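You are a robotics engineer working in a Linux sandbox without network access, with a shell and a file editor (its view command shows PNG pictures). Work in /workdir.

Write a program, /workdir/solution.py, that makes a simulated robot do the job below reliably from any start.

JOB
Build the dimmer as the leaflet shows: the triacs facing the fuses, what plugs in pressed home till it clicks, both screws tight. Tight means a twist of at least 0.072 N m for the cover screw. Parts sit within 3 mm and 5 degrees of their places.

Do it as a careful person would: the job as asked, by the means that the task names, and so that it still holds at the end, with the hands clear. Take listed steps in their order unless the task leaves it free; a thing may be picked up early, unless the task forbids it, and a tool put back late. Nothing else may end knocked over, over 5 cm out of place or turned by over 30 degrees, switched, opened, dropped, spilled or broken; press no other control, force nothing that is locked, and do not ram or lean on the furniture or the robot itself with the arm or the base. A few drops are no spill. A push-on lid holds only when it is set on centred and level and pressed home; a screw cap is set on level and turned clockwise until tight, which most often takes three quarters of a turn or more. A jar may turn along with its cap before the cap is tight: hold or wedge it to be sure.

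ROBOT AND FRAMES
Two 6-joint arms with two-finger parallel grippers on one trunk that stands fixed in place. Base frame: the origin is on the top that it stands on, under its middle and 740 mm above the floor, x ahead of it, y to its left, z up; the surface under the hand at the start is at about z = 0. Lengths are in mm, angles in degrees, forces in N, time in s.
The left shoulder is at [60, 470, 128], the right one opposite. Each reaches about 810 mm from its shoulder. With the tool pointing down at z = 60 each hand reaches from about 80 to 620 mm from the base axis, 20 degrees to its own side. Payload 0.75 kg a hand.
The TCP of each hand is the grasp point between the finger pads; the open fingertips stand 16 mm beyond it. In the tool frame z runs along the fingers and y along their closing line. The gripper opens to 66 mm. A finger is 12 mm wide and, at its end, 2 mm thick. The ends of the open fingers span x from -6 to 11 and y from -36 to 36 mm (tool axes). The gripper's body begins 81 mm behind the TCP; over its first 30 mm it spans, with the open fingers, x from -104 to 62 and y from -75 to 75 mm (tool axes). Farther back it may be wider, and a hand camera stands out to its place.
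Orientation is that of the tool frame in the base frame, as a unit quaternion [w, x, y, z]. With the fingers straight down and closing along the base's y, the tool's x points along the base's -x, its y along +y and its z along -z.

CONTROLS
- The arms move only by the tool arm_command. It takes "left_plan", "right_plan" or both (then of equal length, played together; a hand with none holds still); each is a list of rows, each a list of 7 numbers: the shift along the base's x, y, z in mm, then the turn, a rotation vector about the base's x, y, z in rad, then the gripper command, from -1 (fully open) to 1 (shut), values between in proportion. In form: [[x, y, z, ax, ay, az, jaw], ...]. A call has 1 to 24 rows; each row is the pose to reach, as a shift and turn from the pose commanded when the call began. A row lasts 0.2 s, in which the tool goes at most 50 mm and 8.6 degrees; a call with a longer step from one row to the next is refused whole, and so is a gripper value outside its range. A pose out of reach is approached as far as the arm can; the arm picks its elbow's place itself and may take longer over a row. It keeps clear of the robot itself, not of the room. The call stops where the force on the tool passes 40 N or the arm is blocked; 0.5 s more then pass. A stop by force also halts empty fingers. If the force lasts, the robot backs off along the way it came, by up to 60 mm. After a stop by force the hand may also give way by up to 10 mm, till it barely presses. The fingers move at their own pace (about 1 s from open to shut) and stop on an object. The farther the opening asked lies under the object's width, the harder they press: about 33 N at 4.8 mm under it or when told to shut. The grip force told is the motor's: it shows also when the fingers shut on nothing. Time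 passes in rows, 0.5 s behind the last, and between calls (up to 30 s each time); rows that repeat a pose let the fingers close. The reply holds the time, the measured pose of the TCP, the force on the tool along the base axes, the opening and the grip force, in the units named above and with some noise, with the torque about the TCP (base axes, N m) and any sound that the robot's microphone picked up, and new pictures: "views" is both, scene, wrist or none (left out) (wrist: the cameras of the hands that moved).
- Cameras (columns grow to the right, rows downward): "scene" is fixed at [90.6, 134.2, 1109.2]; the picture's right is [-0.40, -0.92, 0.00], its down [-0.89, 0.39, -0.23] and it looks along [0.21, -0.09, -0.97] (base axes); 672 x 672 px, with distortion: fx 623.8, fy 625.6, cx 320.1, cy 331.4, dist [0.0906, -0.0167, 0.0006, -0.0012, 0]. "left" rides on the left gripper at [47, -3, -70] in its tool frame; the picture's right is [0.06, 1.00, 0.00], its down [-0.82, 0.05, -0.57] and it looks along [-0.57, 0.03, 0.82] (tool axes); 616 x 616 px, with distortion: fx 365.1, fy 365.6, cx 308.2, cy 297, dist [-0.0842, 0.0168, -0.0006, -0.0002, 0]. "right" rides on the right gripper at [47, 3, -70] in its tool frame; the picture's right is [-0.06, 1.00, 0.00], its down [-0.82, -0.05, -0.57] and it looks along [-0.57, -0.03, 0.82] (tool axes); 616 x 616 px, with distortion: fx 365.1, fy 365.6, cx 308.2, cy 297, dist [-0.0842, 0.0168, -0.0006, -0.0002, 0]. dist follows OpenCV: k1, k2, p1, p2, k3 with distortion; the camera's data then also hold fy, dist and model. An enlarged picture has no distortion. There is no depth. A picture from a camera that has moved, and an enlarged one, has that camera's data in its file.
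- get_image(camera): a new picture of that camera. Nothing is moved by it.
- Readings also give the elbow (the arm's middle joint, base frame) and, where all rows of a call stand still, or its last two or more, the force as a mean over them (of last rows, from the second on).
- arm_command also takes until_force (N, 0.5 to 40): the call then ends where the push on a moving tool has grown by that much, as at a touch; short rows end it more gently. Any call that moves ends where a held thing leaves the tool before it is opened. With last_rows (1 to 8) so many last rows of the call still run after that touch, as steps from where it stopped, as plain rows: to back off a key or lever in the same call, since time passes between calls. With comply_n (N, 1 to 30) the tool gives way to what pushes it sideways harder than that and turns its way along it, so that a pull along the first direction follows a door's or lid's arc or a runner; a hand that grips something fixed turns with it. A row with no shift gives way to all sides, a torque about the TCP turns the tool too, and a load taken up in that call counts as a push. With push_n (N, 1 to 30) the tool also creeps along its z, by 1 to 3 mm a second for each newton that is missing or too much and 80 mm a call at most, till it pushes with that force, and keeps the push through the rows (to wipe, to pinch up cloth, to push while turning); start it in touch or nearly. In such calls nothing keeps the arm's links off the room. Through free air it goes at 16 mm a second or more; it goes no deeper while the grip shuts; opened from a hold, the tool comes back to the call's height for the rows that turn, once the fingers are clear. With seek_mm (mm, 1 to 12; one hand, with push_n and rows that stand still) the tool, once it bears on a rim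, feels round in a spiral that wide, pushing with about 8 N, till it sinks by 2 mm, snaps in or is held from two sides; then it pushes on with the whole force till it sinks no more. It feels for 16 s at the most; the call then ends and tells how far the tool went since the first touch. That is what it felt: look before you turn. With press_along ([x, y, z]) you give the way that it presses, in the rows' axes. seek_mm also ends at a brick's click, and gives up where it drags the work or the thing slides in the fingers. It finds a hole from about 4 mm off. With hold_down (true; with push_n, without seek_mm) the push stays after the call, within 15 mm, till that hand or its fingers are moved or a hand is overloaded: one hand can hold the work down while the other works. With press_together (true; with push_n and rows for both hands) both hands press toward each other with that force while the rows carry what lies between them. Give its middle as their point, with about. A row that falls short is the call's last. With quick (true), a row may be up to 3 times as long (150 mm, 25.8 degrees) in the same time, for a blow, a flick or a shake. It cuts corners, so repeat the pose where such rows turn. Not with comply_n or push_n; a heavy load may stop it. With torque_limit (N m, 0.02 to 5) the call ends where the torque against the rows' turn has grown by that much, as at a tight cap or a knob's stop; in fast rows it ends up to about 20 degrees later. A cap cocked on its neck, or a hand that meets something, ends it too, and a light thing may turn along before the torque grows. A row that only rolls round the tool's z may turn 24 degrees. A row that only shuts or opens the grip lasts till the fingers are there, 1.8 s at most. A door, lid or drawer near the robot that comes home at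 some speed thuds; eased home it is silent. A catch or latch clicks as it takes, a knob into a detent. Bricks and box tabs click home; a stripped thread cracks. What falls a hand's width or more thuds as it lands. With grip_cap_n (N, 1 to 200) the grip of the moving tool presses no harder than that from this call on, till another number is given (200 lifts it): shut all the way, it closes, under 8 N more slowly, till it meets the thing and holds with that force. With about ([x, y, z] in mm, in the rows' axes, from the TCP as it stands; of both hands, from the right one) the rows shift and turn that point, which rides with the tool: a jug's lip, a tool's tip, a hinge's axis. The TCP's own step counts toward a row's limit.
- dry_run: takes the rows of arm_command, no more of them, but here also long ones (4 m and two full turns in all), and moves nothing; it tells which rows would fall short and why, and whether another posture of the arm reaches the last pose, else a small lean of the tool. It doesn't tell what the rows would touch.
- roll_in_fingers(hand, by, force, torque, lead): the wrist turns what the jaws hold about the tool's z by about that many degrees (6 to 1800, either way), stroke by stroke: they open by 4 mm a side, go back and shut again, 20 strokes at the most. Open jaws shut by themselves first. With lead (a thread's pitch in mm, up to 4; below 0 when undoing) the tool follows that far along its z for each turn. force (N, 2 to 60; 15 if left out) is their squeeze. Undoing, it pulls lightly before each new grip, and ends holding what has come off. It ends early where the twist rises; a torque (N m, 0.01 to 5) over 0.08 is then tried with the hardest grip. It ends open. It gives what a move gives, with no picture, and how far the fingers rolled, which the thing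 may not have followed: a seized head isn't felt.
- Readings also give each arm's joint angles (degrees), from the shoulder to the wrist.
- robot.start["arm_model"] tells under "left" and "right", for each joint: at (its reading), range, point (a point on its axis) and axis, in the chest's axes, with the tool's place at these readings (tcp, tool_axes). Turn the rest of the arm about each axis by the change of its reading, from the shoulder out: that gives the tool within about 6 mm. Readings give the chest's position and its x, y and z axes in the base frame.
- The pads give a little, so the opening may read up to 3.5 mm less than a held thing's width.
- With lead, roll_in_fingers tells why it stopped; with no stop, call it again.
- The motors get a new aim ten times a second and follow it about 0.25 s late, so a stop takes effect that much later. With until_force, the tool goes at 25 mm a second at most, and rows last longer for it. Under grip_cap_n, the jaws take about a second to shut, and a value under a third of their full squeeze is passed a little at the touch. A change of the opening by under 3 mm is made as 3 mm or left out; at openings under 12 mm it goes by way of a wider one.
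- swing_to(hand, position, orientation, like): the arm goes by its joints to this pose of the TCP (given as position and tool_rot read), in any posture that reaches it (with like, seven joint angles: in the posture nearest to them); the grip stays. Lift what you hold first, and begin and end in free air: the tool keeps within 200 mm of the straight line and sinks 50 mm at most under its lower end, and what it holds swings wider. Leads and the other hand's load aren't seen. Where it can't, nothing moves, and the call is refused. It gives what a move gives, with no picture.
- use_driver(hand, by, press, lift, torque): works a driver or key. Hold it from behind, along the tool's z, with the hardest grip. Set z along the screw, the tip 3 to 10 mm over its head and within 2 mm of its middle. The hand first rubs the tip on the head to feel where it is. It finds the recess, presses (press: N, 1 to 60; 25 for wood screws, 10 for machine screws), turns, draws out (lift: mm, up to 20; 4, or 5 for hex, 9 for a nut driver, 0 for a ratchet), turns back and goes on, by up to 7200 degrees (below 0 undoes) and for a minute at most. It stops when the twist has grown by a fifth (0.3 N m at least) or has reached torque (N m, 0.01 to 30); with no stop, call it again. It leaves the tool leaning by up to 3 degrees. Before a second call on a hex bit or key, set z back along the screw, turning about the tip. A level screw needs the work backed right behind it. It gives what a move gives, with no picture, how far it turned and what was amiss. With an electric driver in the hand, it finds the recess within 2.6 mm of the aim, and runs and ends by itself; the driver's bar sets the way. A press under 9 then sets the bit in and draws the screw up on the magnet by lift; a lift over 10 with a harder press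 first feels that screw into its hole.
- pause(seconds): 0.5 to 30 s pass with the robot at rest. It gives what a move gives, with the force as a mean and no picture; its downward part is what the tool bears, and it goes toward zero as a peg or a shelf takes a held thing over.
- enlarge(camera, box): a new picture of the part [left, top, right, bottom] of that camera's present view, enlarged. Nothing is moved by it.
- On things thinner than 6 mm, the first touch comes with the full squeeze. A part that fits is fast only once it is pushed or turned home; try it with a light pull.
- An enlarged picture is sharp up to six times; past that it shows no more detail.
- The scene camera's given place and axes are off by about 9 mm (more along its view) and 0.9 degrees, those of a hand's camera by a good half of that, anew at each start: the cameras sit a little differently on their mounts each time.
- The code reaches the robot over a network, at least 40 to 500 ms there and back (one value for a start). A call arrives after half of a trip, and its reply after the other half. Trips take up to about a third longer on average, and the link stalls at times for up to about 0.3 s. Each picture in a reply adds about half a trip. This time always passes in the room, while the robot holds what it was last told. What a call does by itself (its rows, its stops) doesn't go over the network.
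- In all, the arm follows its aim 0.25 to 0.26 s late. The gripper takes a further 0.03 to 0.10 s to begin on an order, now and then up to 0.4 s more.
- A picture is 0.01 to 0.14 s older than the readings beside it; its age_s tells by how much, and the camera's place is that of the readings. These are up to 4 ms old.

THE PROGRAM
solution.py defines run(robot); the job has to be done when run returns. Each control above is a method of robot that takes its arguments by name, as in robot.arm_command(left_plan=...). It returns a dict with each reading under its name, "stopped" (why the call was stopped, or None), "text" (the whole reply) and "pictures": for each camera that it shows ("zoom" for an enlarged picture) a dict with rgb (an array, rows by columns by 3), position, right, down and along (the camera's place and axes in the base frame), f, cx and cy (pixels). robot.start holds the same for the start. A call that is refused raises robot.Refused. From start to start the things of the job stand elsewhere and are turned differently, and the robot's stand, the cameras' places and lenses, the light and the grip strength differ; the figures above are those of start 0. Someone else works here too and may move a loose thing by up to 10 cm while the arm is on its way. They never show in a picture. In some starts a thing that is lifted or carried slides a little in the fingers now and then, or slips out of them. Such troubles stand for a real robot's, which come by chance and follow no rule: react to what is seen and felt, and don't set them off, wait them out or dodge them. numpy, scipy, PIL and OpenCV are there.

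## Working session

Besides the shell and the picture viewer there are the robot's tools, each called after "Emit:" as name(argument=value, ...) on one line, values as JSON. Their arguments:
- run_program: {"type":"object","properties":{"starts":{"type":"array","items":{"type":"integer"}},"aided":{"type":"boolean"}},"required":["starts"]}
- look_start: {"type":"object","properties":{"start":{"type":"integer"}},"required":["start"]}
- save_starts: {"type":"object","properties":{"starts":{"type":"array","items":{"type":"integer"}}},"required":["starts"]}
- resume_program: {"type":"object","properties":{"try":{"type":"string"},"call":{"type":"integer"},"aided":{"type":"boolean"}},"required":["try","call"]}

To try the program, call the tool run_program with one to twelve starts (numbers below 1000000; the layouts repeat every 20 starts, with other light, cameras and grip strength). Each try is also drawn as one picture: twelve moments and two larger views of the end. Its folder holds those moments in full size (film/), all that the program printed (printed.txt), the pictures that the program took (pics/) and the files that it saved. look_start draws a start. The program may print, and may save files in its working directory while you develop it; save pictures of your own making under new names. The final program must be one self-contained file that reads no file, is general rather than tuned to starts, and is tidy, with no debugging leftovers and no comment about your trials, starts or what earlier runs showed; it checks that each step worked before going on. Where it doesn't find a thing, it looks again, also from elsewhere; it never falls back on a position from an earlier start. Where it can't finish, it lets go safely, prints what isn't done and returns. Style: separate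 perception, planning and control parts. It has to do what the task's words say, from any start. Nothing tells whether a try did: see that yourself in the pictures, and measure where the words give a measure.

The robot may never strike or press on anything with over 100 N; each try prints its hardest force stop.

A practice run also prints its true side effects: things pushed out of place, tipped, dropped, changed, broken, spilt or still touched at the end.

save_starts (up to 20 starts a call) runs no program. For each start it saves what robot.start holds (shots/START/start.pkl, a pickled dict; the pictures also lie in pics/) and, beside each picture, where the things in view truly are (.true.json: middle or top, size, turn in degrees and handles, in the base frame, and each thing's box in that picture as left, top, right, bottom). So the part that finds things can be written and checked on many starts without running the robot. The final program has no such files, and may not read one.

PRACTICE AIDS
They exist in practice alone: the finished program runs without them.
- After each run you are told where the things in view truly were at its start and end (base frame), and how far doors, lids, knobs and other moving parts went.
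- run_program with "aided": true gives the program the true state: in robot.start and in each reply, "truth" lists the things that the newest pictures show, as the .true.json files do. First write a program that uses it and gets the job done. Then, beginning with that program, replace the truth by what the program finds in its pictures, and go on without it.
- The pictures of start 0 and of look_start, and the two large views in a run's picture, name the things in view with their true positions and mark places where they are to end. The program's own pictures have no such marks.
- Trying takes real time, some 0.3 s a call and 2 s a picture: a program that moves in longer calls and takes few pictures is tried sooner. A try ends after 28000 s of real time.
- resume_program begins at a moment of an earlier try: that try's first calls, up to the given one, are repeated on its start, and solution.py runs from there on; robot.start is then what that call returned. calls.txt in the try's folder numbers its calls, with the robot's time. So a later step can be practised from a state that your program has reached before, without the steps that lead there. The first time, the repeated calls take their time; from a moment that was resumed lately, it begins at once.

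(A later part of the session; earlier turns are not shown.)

```bash
cd /workdir; ls; wc -l src/*; ls runs 2>/dev/null | tail -20; cat build; cat res; cat lg
```

```text
all_src.py
bak
build
cfg.json
exp
lg
mosaic.py
pics
py
res
runs
shots
solution.py
src
start0
   126 src/a_geometry.py
   137 src/b_solids.py
   212 src/c_models.py
    51 src/d_kinematics.py
   224 src/e_fitting.py
   247 src/f_finding.py
    54 src/g_calibration.py
   119 src/h_world.py
   312 src/i_planning.py
   210 src/j_arm.py
    99 src/k_looking.py
   204 src/l_skills.py
   108 src/m_screws.py
   171 src/n_job.py
  2274 total
043_start6
043_start7
043_start8
043_start9
044_start0
045_start0
046_start0
047_start0
048_start0
049_start0
050_start101
050_start102
050_start103
050_start104
050_start105
050_start106
050_start107
050_start108
050_start109
050_start110
#!/bin/bash
# ./build [experiment files...]  -> solution.py
cd /workdir; cat src/[a-z]_*.py "$@" > solution.py; python3 -m pyflakes solution.py 2>/dev/null; python3 -c "import ast;ast.parse(open('/workdir/solution.py').read())"
#!/bin/bash
# ./res RUNDIR CALL SEATS  -> cfg + build
cd /workdir; echo "{\"ck\":\"$1/ck_$2.pkl\",\"seats\":[$3]}" > cfg.json; [ "$1" = - ] && echo "{\"seats\":[$3]}" > cfg.json; ./build exp/harness.py exp/${4:-go}.py
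#!/bin/bash
# ./lg RUN [exclude-regex]
grep -vE "cand|    app${2:+|$2}" /workdir/runs/$1*/log.txt | sed -E 's/ +/ /g; s/\[ /[/g; s/ \]/]/g' | cut -c1-200
```

```bash
cd /workdir; cat src/a_geometry.py src/b_solids.py
```

```text
import collections
import contextlib
import copy
import functools
import itertools
import math

import cv2
import numpy as np
from scipy.optimize import least_squares
from scipy.spatial import ConvexHull
from scipy.spatial.transform import Rotation


# ======================================================================================
# Geometry: poses are 4x4 matrices, lengths mm, angles degrees unless named otherwise
# ======================================================================================

UP = np.array([0.0, 0.0, 1.0])


def shift(x=0.0, y=0.0, z=0.0):
    pose = np.eye(4)
    pose[:3, 3] = x, y, z
    return pose


def _turn(i, j, degrees):
    pose = np.eye(4)
    c, s = math.cos(math.radians(degrees)), math.sin(math.radians(degrees))
    pose[i, i], pose[i, j], pose[j, i], pose[j, j] = c, -s, s, c
    return pose


def rot_x(degrees):
    return _turn(1, 2, degrees)


def rot_y(degrees):
    return _turn(2, 0, degrees)


def rot_z(degrees):
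    return _turn(0, 1, degrees)


def frame(rotation, position):
    pose = np.eye(4)
    pose[:3, :3], pose[:3, 3] = rotation, position
    return pose


def inverse(pose):
    return frame(pose[:3, :3].T, -pose[:3, :3].T @ pose[:3, 3])


def apply(pose, points):
    return np.asarray(points, float) @ pose[:3, :3].T + pose[:3, 3]


def from_twist(twist):
    """Pose from a shift (mm) and a rotation vector (rad)."""
    return frame(cv2.Rodrigues(np.array(twist[3:], float))[0], twist[:3])


def to_twist(pose):
    return np.r_[pose[:3, 3], Rotation.from_matrix(pose[:3, :3]).as_rotvec()]


def moved(pose, offset):
    """The pose shifted along the axes of its parent frame."""
    return shift(*offset) @ pose


def turned(pose, rotation, pivot):
    """The pose turned about a point, both given in its parent frame."""
    return shift(*pivot) @ rotation @ shift(*-np.asarray(pivot, float)) @ pose


def blend(a, b, share):
    turn = Rotation.from_matrix(b[:3, :3] @ a[:3, :3].T).as_rotvec()
    return frame(cv2.Rodrigues(turn * share)[0] @ a[:3, :3], a[:3, 3] + share * (b[:3, 3] - a[:3, 3]))


def gap(a, b):
    """Distance and angle between two poses."""
    twist = to_twist(inverse(a) @ b)
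    return norm(twist[:3]), math.degrees(norm(twist[3:]))


def norm(vector):
    return float(np.linalg.norm(vector))


def unit(vector):
    return np.asarray(vector, float) / (norm(vector) + 1e-12)


def angle_between(a, b):
    return math.degrees(math.acos(np.clip(unit(a) @ unit(b), -1.0, 1.0)))


def heading(vector):
    return math.degrees(math.atan2(vector[1], vector[0]))


def wrap(degrees):
    return (degrees + 180.0) % 360.0 - 180.0


def aligning(a, b):
    """The smallest rotation that takes direction a to direction b."""
    axis = unit(np.cross(unit(a), unit(b)))
    return from_twist(np.r_[0, 0, 0, axis * math.radians(angle_between(a, b))])


def levelled(pose, like):
    """A pose with its height and tilt taken from another."""
    turn = heading((pose[:3, :3] @ like[:3, :3].T)[:, 0])
    return frame(rot_z(turn)[:3, :3] @ like[:3, :3], (*pose[:2, 3], like[2, 3]))


def spread(mm, degrees):
    """Standard deviations of a pose as a twist; each argument is one number or three."""
    return np.r_[np.ones(3) * mm, np.radians(np.ones(3) * degrees)]


# ======================================================================================
# Shapes: every thing is a union of coloured convex solids
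# ======================================================================================

class Solid:
    """A convex solid with its face planes and edges.

    `fit` says whether its edges are exact enough to measure a pose by, `solid` whether it is an obstacle,
    `shiny` whether it mirrors its surroundings, so that its brightness can't be foreseen.
    """

    def __init__(self, points, colour=(0, 0, 0), fit=True, solid=True, shiny=False):
        self.points = np.asarray(points, float)
        self.colour, self.fit, self.solid, self.shiny = np.array(colour, float), fit, solid, shiny
        hull = ConvexHull(self.points)
        _, first = np.unique(np.round(hull.equations, 5) + 0.0, axis=0, return_index=True)
        self.planes = hull.equations[first]
        self.centre = (self.points.min(0) + self.points.max(0)) / 2
        self.radius = np.linalg.norm(self.points - self.centre, axis=1).max()
        edges = []
        for i, others in enumerate(hull.neighbors):
            for k, j in enumerate(others):
                a, b = hull.equations[i, :3], hull.equations[j, :3]
                if i < j and a @ b < 1 - 1e-7:
                    p, q = self.points[np.delete(hull.simplices[i], k)]
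                    edges.append(np.r_[p, q, a, b, a @ b < 0.82])
        self.edges = np.array(edges)

    def skin(self, spacing):
        """Points about evenly spread over the surface, its corners and edges included."""
        points = []
        for a, b, c in self.points[ConvexHull(self.points).simplices]:
            n = math.ceil(max(norm(b - a), norm(c - a), norm(c - b)) / spacing)
            i, j = np.triu_indices(n + 1)
            points.append(a + (b - a) * (i / n)[:, None] + (c - a) * ((n - j) / n)[:, None])
        points = np.vstack([self.points, *points])
        _, first = np.unique(np.floor(points / (0.8 * spacing)), axis=0, return_index=True)
        return points[np.union1d(first, np.arange(len(self.points)))]


class Shape(list):
    """The solids of one thing, with their bounding spheres and the edges that a pose may be measured by."""

    def __init__(self, solids):
        super().__init__(solids)
        self.centres, self.radii = np.array([solid.centre for solid in self]), np.array([solid.radius for solid in self])
        self.edges = np.vstack([solid.edges for solid in self if solid.fit])

    def within(self, apex, axis, angle):
        """The solids that may reach into a cone."""
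        offsets = self.centres - apex
        distances = np.linalg.norm(offsets, axis=1)
        aside = np.arccos(np.clip(offsets @ axis / distances, -1, 1)) - np.arcsin(np.minimum(self.radii / distances, 1))
        return itertools.compress(self, (aside < angle) | (self.radii > distances))


def slab(levels, colour, x=0.0, y=0.0, **options):
    """A solid of rectangular section; each level is (z, length along x, width along y)."""
    return Solid([(x + i * a / 2, y + j * b / 2, z) for z, a, b in levels for i in (-1, 1) for j in (-1, 1)],
                 colour, **options)


def box(length, width, bottom, top, colour, x=0.0, y=0.0, **options):
    return slab([(bottom, length, width), (top, length, width)], colour, x, y, **options)


def lathe(levels, colour, x=0.0, y=0.0, sides=24, **options):
    """A solid of revolution about z; each level is (z, radius)."""
    turns = np.arange(sides) * 2 * math.pi / sides
    return Solid([(x + r * math.cos(t), y + r * math.sin(t), z) for z, r in levels for t in turns],
                 colour, **options)


def squarish(levels, colour):
    """A solid whose section is a rounded square, a little flattened along x; each level is (z, half width)."""
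    turns = np.arange(16) * math.pi / 8
    section = np.c_[np.cos(turns), np.sin(turns)]
    section *= (0.96, 1.0) / np.linalg.norm(section, 2.6, axis=1, keepdims=True)
    return Solid([(*(r * point), z) for z, r in levels for point in section], colour)


def rod(radius, bottom, top, colour, x=0.0, y=0.0, **options):
    return lathe([(bottom, radius), (top, radius)], colour, x, y, **options)


def stripe(a, b, width, z, colour):
    """A printed line from a to b on a level face."""
    a, b = np.array(a, float), np.array(b, float)
    side = unit([a[1] - b[1], b[0] - a[0]]) * width / 2
    return Solid([(*(p + s * side), z + h) for p in (a, b) for s in (-1, 1) for h in (-0.02, 0.02)],
                 colour, solid=False)


def socket(length, width, bottom, height, colour, x, y):
    """Four walls with flared lips round an opening."""
    profile = [(0, 0), (1.9, 0), (1.9, height), (1.6, height), (0, height - 2)]
    walls = []
    for s in (-1, 1):
        walls.append([(x + e * (length / 2 + 1.9), y + s * (width / 2 + u), bottom + h)
                      for u, h in profile for e in (-1, 1)])
        walls.append([(x + s * (length / 2 + u), y + e * (width / 2 + 1.9), bottom + h)
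                      for u, h in profile for e in (-1, 1)])
    return [Solid(wall, colour) for wall in walls]


def cast(origin, rays, scene):
    """Depth, colour, shine and owner (index into the scene, -1 for none) of what each unit ray meets first.

    The scene is a list of (shape, pose).
    """
    depth = np.full(len(rays), np.inf)
    colour = np.tile(np.array(TABLE, float), (len(rays), 1))
    shiny, owner = np.zeros(len(rays), bool), np.full(len(rays), -1)
    axis = unit(rays.sum(0))
    angle = math.acos(np.clip((rays @ axis).min(initial=1.0), -1, 1))
    for index, (solids, pose) in enumerate(scene):
        start, ways = apply(inverse(pose), origin), rays @ pose[:3, :3]
        for solid in solids.within(start, axis @ pose[:3, :3], angle):
            to_centre = solid.centre - start
            along = ways @ to_centre
            near = np.flatnonzero(to_centre @ to_centre - along ** 2 < solid.radius ** 2)
            if not len(near):
                continue
            height = solid.planes[:, :3] @ start + solid.planes[:, 3]
            slope = ways[near] @ solid.planes[:, :3].T
            slope[np.abs(slope) < 1e-9] = 1e-9
            reach = -height / slope
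            entries = np.where(slope < 0, reach, -np.inf)
            face = entries.argmax(1)
            enter = entries.max(1)
            hit = (enter < np.where(slope > 0, reach, np.inf).min(1)) & (enter > 0) & (enter < depth[near])
            rise = solid.planes[face[hit], :3] @ pose[2, :3]
            depth[near[hit]], shiny[near[hit]], owner[near[hit]] = enter[hit], solid.shiny, index
            colour[near[hit]] = solid.colour * (0.62 + 0.38 * np.clip(rise, -0.4, 1.0))[:, None]
    return depth, colour, shiny, owner
```

```bash
cd /workdir; cat src/c_models.py src/d_kinematics.py
```

```text
# ======================================================================================
# The dimmer: its parts, and where the leaflet puts them (x right, y back, z up as assembled)
# ======================================================================================

TABLE, BLACK, GREY, STEEL = (122, 143, 157), (30, 30, 32), (128, 132, 137), (120, 118, 117)
WHITE, IVORY, BEIGE, CARD = (195, 195, 188), (185, 175, 150), (192, 190, 173), (165, 130, 90)
RED, ORANGE, COPPER, BRASS, RUBBER = (154, 53, 49), (195, 114, 48), (160, 82, 35), (200, 155, 55), (52, 50, 47)
YELLOW, GREEN, PCB, TRACE, BLUE = (178, 150, 47), (60, 122, 75), (42, 80, 55), (60, 122, 78), (58, 91, 146)

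PLATE_TOP = 8.0
BOARD_BOTTOM = PLATE_TOP + 7.0
BOARD_THICKNESS = 1.6
COVER_HEIGHT = 52.0
CHAMFER = 1.0
SIDES = (-1, 1)


class Kind:
    """A sort of thing.

    keys: colours that give it away in a picture, each with the middle and the breadth of its patch.
    ups: the directions of its own frame that can point up when it rests, the usual one first.
    turns: how many turns about its z leave it looking the same (0: any); flips: whether it has no top end.
    twins: turns that leave its outline alike, so that only a close look tells them apart.
    pinch: the point to take it by; spans: its width there along each own axis that the fingers may close along.
    """

    def __init__(self, name, solids, keys=(), ups=((0, 0, 1),), turns=1, flips=False, twins=(),
                 pinch=(0, 0, 0), spans=None):
        self.name, self.solids, self.keys, self.turns, self.flips = name, Shape(solids), keys, turns, flips
        self.pinch, self.spans = np.array(pinch, float), spans
        self.corners = np.vstack([solid.points for solid in solids])
        self.corners = self.corners[ConvexHull(self.corners).vertices]
        self.radius = np.linalg.norm(self.corners, axis=1).max()
        self.rests = [self.resting(rot_x(180) if up[2] == -1 else aligning(up, UP)) for up in ups]
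        count = turns or 48
        self.symmetries = [rot_z(360 * k / count) @ rot_x(flip) for k in range(count) for flip in (0, 180)[:1 + flips]]
        self.twins = [np.eye(4), *twins]
        self.skin = np.vstack([solid.skin(max(3.0, self.radius / 16)) for solid in solids if solid.solid])

    def span(self, hold):
        """Its width between the fingers, given its pose in the hand."""
        return self.spans[np.abs(hold[1, :len(self.spans)]).argmax()]

    def resting(self, pose, level=0.0):
        """The pose lowered or raised until the thing stands on the level."""
        return moved(pose, (level - apply(pose, self.corners)[:, 2].min()) * UP)


def base_shape():
    top = PLATE_TOP
    solids = [box(196, 172, top - 3, top, GREY, 0, -14), box(195, 171, 0, top - 3, GREY, 0, -14, fit=False)]
    for s in SIDES:
        solids += [box(170, 3.3, top - 1, top + 5, GREY, 0, s * 67.2, fit=False),
                   box(3.3, 120, top - 1, top + 5, GREY, s * 93.2, 0, fit=False),
                   lathe([(top, 4.5), (top + 48.5, 4.5), (top + 50, 3.3)], BRASS, s * 80),
                   rod(6.8, top - 1, BOARD_BOTTOM, BRASS, s * 80),
                   *socket(30.6, 14.6, top, 6, GREEN, s * 47, -86.9)]
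    return solids + [rod(4, top - 1, BOARD_BOTTOM, BRASS, x, y) for x in (-60, 0, 60) for y in (-55, 0, 55)]


def board_shape():
    top = BOARD_THICKNESS
    solids = [box(178, 126, 0, top, PCB), box(30, 26.5, 1, 27.2, BLUE, 0, 3), *socket(28.7, 20.6, top, 5, BLACK, 0, 46),
              *socket(26.7, 11.6, top, 4, BLACK, 0, -28), *socket(26.7, 11.6, top, 4, BLACK, 0, -50)]
    for s in SIDES:
        x = s * 47
        solids += [*socket(26.6, 18.6, top, 5.3, IVORY, x, 46),
                   lathe([(1, 4.5), (14.7, 4.5), (17.7, 3)], IVORY, x, 12),
                   box(13.6, 13.6, 1, 14.2, (45, 85, 65), x, -50), rod(4, 1, 21, STEEL, x, -50), rod(3, 1, 62, STEEL, x, -50),
                   rod(6, top - 0.02, top + 0.02, TABLE, s * 80, solid=False)]
        for a, b in (((26, -12), (26, 4)), ((69, 20), (69, 33)), ((76, -58), (76, -30)),
                     ((18, 46), (30, 46)), ((18, -50), (36, -50))):
            solids.append(stripe((s * a[0], a[1]), (s * b[0], b[1]), 2.7, top, TRACE))
        for end in SIDES:
            solids += [box(5.5, 15, 1, 14, STEEL, x + end * 14.5, -22, fit=False),
                       box(1.2, 8, 1, 9.5, STEEL, x + end * 20.2, -22, fit=False)]
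    return solids


def cover_shape():
    top = COVER_HEIGHT
    solids = [box(196, 144, 0, top, BEIGE), box(77.5, 12.8, 70, 79.7, BLACK)]
    for s in SIDES:
        solids += [box(8, 12.8, top - 1, 70, BLACK, s * 34.75), rod(3.3, top - 0.02, top + 0.02, BLACK, s * 80, solid=False),
                   rod(5.05, top - 0.02, top + 0.02, BLACK, s * 47, -50, solid=False)]
        solids += [stripe((s * 25.2, y), (s * 68.8, y), 2.05, top, BLACK) for y in 20.1 + 5.54 * np.arange(5)]
    return solids


def plug(length, width, height, colour, top=None):
    """A block about its middle, chamfered at the foot."""
    foot = -height / 2
    return slab([(foot, length - 2 * CHAMFER, width - 2 * CHAMFER), (foot + CHAMFER, length, width),
                 (-foot if top is None else top, length, width)], colour)


def triac_shape():
    fins = [box(1.5, 12, -9, 17, BLACK, x, 3) for x in np.linspace(-12.25, 12.25, 7)]
    stubs = [box(1.5, 4, -9, 17, BLACK, s * x, -7) for s in SIDES for x in (8.2, 12.25)]
    return [plug(26, 18, 34, RED, -9), box(26, 2.4, -9, 17, BLACK, 0, -4), *fins, *stubs]


def terminal_shape():
    windows = [box(4.8, 0.2, 0.0, 4.8, BLACK, x, s * 7, solid=False) for x in (-9, 0, 9) for s in SIDES]
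    screws = [rod(2.3, 10.4, 10.7, STEEL, x, solid=False, shiny=True) for x in (-9, 0, 9)]
    return [plug(30, 14, 21, GREEN), *windows, *screws]


def holder_shape():
    posts = [box(3, 6, 1, 9.3, CARD, s * 22 + e * 7.5, y) for s in SIDES for e in SIDES for y in (-11.8, 11.8)]
    return [box(74, 30, 0, 5.8, CARD), *posts]


def block_shape():
    return [box(70, 30, 0, 10, CARD), *(rod(2.6, 9.98, 10.02, BLACK, s * 20, solid=False) for s in SIDES)]


def screw_shape():
    return [lathe([(0, 4.5), (3, 4.5), (4, 3.6)], STEEL, shiny=True),
            lathe([(-12, 1.6), (-11, 2.3), (0, 2.3)], STEEL, shiny=True),
            rod(3.6, 3.98, 4.02, STEEL, solid=False), rod(2.88, 4.0, 4.04, STEEL, solid=False, shiny=True)]


def driver_shape():
    return [lathe([(-102, 0.8), (-99, 2.7), (-84, 2.9)], BLACK), rod(3, -84, 3, STEEL, shiny=True),
            squarish([(2, 5.6), (5.6, 10.8), (9.5, 12.5), (27, 12)], YELLOW),
            squarish([(27, 12), (44, 15.15), (54, 15.65), (86.5, 16)], RUBBER),
            squarish([(86.5, 16), (92, 15.75), (96.5, 14.6), (100, 11.3), (102, 6)], YELLOW)]


FACES = ((0, 1, 0), (0, -1, 0), (0, 0, 1), (1, 0, 0), (-1, 0, 0), (0, 0, -1))
HALF_TURNS = (rot_x(180), rot_y(180), rot_z(180))

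BASE = Kind("base", base_shape(), [(GREY, (0, -14, PLATE_TOP), 175)])
BOARD = Kind("board", board_shape(), [(BLUE, (0, 3, 22), 32)], pinch=(0, 3, 15), spans=(30, 26.5))
COVER = Kind("cover", cover_shape(), [(BLACK, (0, 0, 76), 38)], pinch=(0, 0, 72), spans=(None, 12))
HOLDER = Kind("fuse holder", holder_shape(), [(CARD, (0, 0, 5), 46)], turns=2, pinch=(0, 0, 3), spans=(None, 30))
BLOCK = Kind("screw block", block_shape(), [(CARD, (0, 0, 9), 48)], turns=2)
FUSE = Kind("fuse", [rod(4.8, -10, 10, WHITE), *(rod(5, *sorted((s * 10, s * 19)), STEEL, shiny=True) for s in SIDES)],
            [(WHITE, (0, 0, 0), 16)], [(1, 0, 0)], 0, True, spans=(9.6, 9.6))
CHOKE = Kind("choke", [lathe([(s * z, r) for z, r in ((3.6, 12.7), (5.1, 12.3), (6.15, 11.2), (6.5, 9.8)) for s in SIDES], COPPER),
                       rod(5.5, -6.52, 6.52, (55, 48, 45), fit=False, solid=False, shiny=True)],
             [(COPPER, (0, 0, 0), 23)], [(0, 0, 1), (1, 0, 0)], 0, True, spans=(25.4, 25.4))
CAPACITOR = Kind("capacitor", [plug(26, 11, 20, YELLOW)],
                 [(YELLOW, (0, 0, 0), 24)], [FACES[k] for k in (0, 2, 3, 5)], 2, twins=HALF_TURNS[:1],
                 pinch=(0, 0, 3), spans=(26, 11, 20))
RELAY = Kind("relay", [plug(28, 20, 28, ORANGE)],
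             [(ORANGE, (0, 0, 0), 31)], [FACES[k] for k in (0, 2, 3, 5)], 2, twins=map(rot_y, (90, 180, 270)),
             pinch=(0, 0, 4), spans=(28, 20, 28))
TRIAC = Kind("triac", triac_shape(), [(RED, (0, 0, -13), 20)], FACES, twins=HALF_TURNS[2:],
             pinch=(0, 0, 4), spans=(26, 18, 34))
TERMINAL = Kind("terminal block", terminal_shape(),
                [(GREEN, (0, 0, 0), 27)], [FACES[k] for k in (0, 2, 3, 5)], 2, twins=HALF_TURNS[:1],
                pinch=(0, 0, 3.5), spans=(30, 14, 21))
SCREW = Kind("screw", screw_shape(), [(STEEL, (0, 0, -2), 9.5)], [(0.978, 0, 0.208), (0, 0, -1)], 0, pinch=(0, 0, 1.4), spans=(9, 9))
KNOB = Kind("knob", [lathe([(-9, 12.2), (8, 12.2), (8.8, 11.2)], BLACK), rod(9.2, 8.7, 8.9, ORANGE, solid=False)],
            [(ORANGE, (0, 0, 9), 16), (BLACK, (0, 0, 0), 23)], [(0, 0, 1), (1, 0, 0), (0, 0, -1)], 0, spans=(24.6, 24.6))
DRIVER = Kind("screwdriver", driver_shape(), [(RUBBER, (0, 0, 56), 44)], [(0.997, 0, 0.076)], 0,
              pinch=(0, 0, 72), spans=(32, 32))
LARGE = (BOARD, COVER)
FLAT = (*LARGE, BASE, HOLDER, BLOCK)
DRIVER_TIP = np.array([0.0, 0.0, -102.0])
SCREW_TOP = np.array([0.0, 0.0, 4.0])


def finger_shape(opening):
    """Both fingers in the tool's frame: the wedges and the heels behind them."""
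    solids = []
    for s in SIDES:
        wedge = [(x, y, 16) for x in (-1.4, 8.6) for y in (0, 1.5)] + [(x, y, -36) for x in (-19.8, 19.3) for y in (5.1, 24.2)]
        heel = [(x, y, z) for z, xs in ((-33, (-19, 19)), (-42, (-27, 27)), (-65, (-22, 22))) for x in xs for y in (5, 25)]
        for points, exact in ((wedge, True), (heel, False)):
            solids.append(Solid([(x, s * (opening / 2 + y), z) for x, y, z in points], (38, 38, 38), fit=exact))
    return Shape(solids)


def hand_shape():
    """The gripper behind its fingers: rail, motor and wrist, hand camera, and the bracket opposite it."""
    bracket = [(-25, -108), (-50, -103), (-88, -88), (-104, -96), (-104, -118), (-70, -135), (-25, -128)]
    return [box(48, 150, -92, -65, BLACK), box(56, 64, -225, -92, BLACK), box(42, 16, -88, -68, BLACK, 42),
            Solid([(x, y, z) for x, z in bracket for y in (-24, 24)])]


class Seat:
    """Where a kind of thing belongs on its carrier.

    entry: how far above that it first meets its guides; proud: how far above it a thing within its guides may stop;
    steepest: how far the hand may lean to fit it; clicks: whether it has to be pressed home.
    """

    def __init__(self, kind, carrier, pose, entry, steepest, clicks=False, proud=2.7):
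        self.kind, self.carrier, self.pose = kind, carrier, pose
        self.entry, self.steepest, self.clicks, self.proud = entry, steepest, clicks, proud
        self.thing = None


def leaflet():
    """The seats in the leaflet's order."""
    top = BOARD_THICKNESS
    return [Seat(BOARD, BASE, shift(z=BOARD_BOTTOM), 43, 36),
            *(Seat(FUSE, BOARD, shift(s * 47, -22, top + 9) @ rot_y(90), 7, 24, True, 1.0) for s in SIDES),
            *(Seat(CHOKE, BOARD, shift(s * 47, 12, top + 6.5), 16, 31) for s in SIDES),
            *(Seat(CAPACITOR, BOARD, shift(0, y, top + 10), 4, 16, True) for y in (-28, -50)),
            Seat(RELAY, BOARD, shift(0, 46, top + 14), 5, 16, True),
            *(Seat(TRIAC, BOARD, shift(s * 47, 46, top + 17), 5.3, 16, True) for s in SIDES),
            *(Seat(TERMINAL, BASE, shift(s * 47, -86.9, PLATE_TOP + 10.5), 6, 16, True) for s in SIDES),
            Seat(COVER, BASE, shift(z=PLATE_TOP), 19, 21),
            *(Seat(SCREW, COVER, shift(s * 80, 0, COVER_HEIGHT + 6), 6, 46) for s in SIDES),
            *(Seat(KNOB, COVER, shift(s * 47, -50, COVER_HEIGHT + 12), 12, 16, True) for s in SIDES)]


# ======================================================================================
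# Kinematics of one arm (waist, shoulder, elbow, forearm roll, wrist pitch, wrist roll)
# ======================================================================================

UPPER_ARM, UPPER_ARM_BEND, FOREARM, HAND_LENGTH = 305.85, 11.227, 300.0, 199.7
SHOULDERS = {"left": np.array([60.0, 470.0, 128.0]), "right": np.array([60.0, -470.0, 128.0])}
LOWEST = np.array([-170.0, -98.0, 46.0, -165.0, 14.0, -168.0])
HIGHEST = np.array([170.0, 67.0, 172.0, 165.0, 120.0, 168.0])
WRIST_TO_TOOL = shift(HAND_LENGTH) @ rot_y(90)


def links(side, joints):
    """Poses of the waist, the elbow, the wrist and the tool."""
    waist = shift(*SHOULDERS[side]) @ rot_z(joints[0])
    elbow = waist @ rot_y(joints[1] + UPPER_ARM_BEND) @ shift(z=UPPER_ARM) @ rot_y(joints[2] - 90 - UPPER_ARM_BEND)
    wrist = elbow @ shift(FOREARM) @ rot_x(joints[3]) @ rot_y(joints[4])
    return waist, elbow, wrist, wrist @ rot_x(joints[5]) @ WRIST_TO_TOOL


def forward(side, joints):
    return links(side, joints)[3]


def backward(side, pose):
    """The elbow-up joint angles that give a tool pose, or None if it is out of reach."""
    x, y, z = pose[:3, 3] - HAND_LENGTH * pose[:3, 2] - SHOULDERS[side]
    out, far = math.hypot(x, y), math.sqrt(x * x + y * y + z * z)
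    cosine = (UPPER_ARM ** 2 + far ** 2 - FOREARM ** 2) / (2 * UPPER_ARM * far)
    if abs(cosine) > 1:
        return None
    lean = math.atan2(out, z) - math.acos(cosine)
    pitch = math.degrees(math.atan2(UPPER_ARM * math.cos(lean) - z, out - UPPER_ARM * math.sin(lean)))
    waist, shoulder = math.degrees(math.atan2(y, x)), math.degrees(lean) - UPPER_ARM_BEND
    m = (rot_z(waist) @ rot_y(pitch))[:3, :3].T @ pose[:3, :3] @ WRIST_TO_TOOL[:3, :3].T
    wrist = math.atan2(m[1, 0], -m[2, 0]), math.acos(max(-1.0, min(1.0, m[0, 0]))), math.atan2(m[0, 1], m[0, 2])
    return np.r_[waist, shoulder, pitch + 90 - shoulder, np.degrees(wrist)]


def allowed(joints):
    return joints is not None and bool(((joints > LOWEST) & (joints < HIGHEST)).all())


def jacobian(side, joints):
    """Shift (mm) and turn (rad) of the tool, in base axes, for one degree of each joint."""
    pose, columns = forward(side, joints), []
    for nudge in np.eye(6) * 0.01:
        other = forward(side, joints + nudge)
        columns.append(np.r_[other[:3, 3] - pose[:3, 3], to_twist(other @ inverse(pose))[3:]] / 0.01)
    return np.array(columns).T
```

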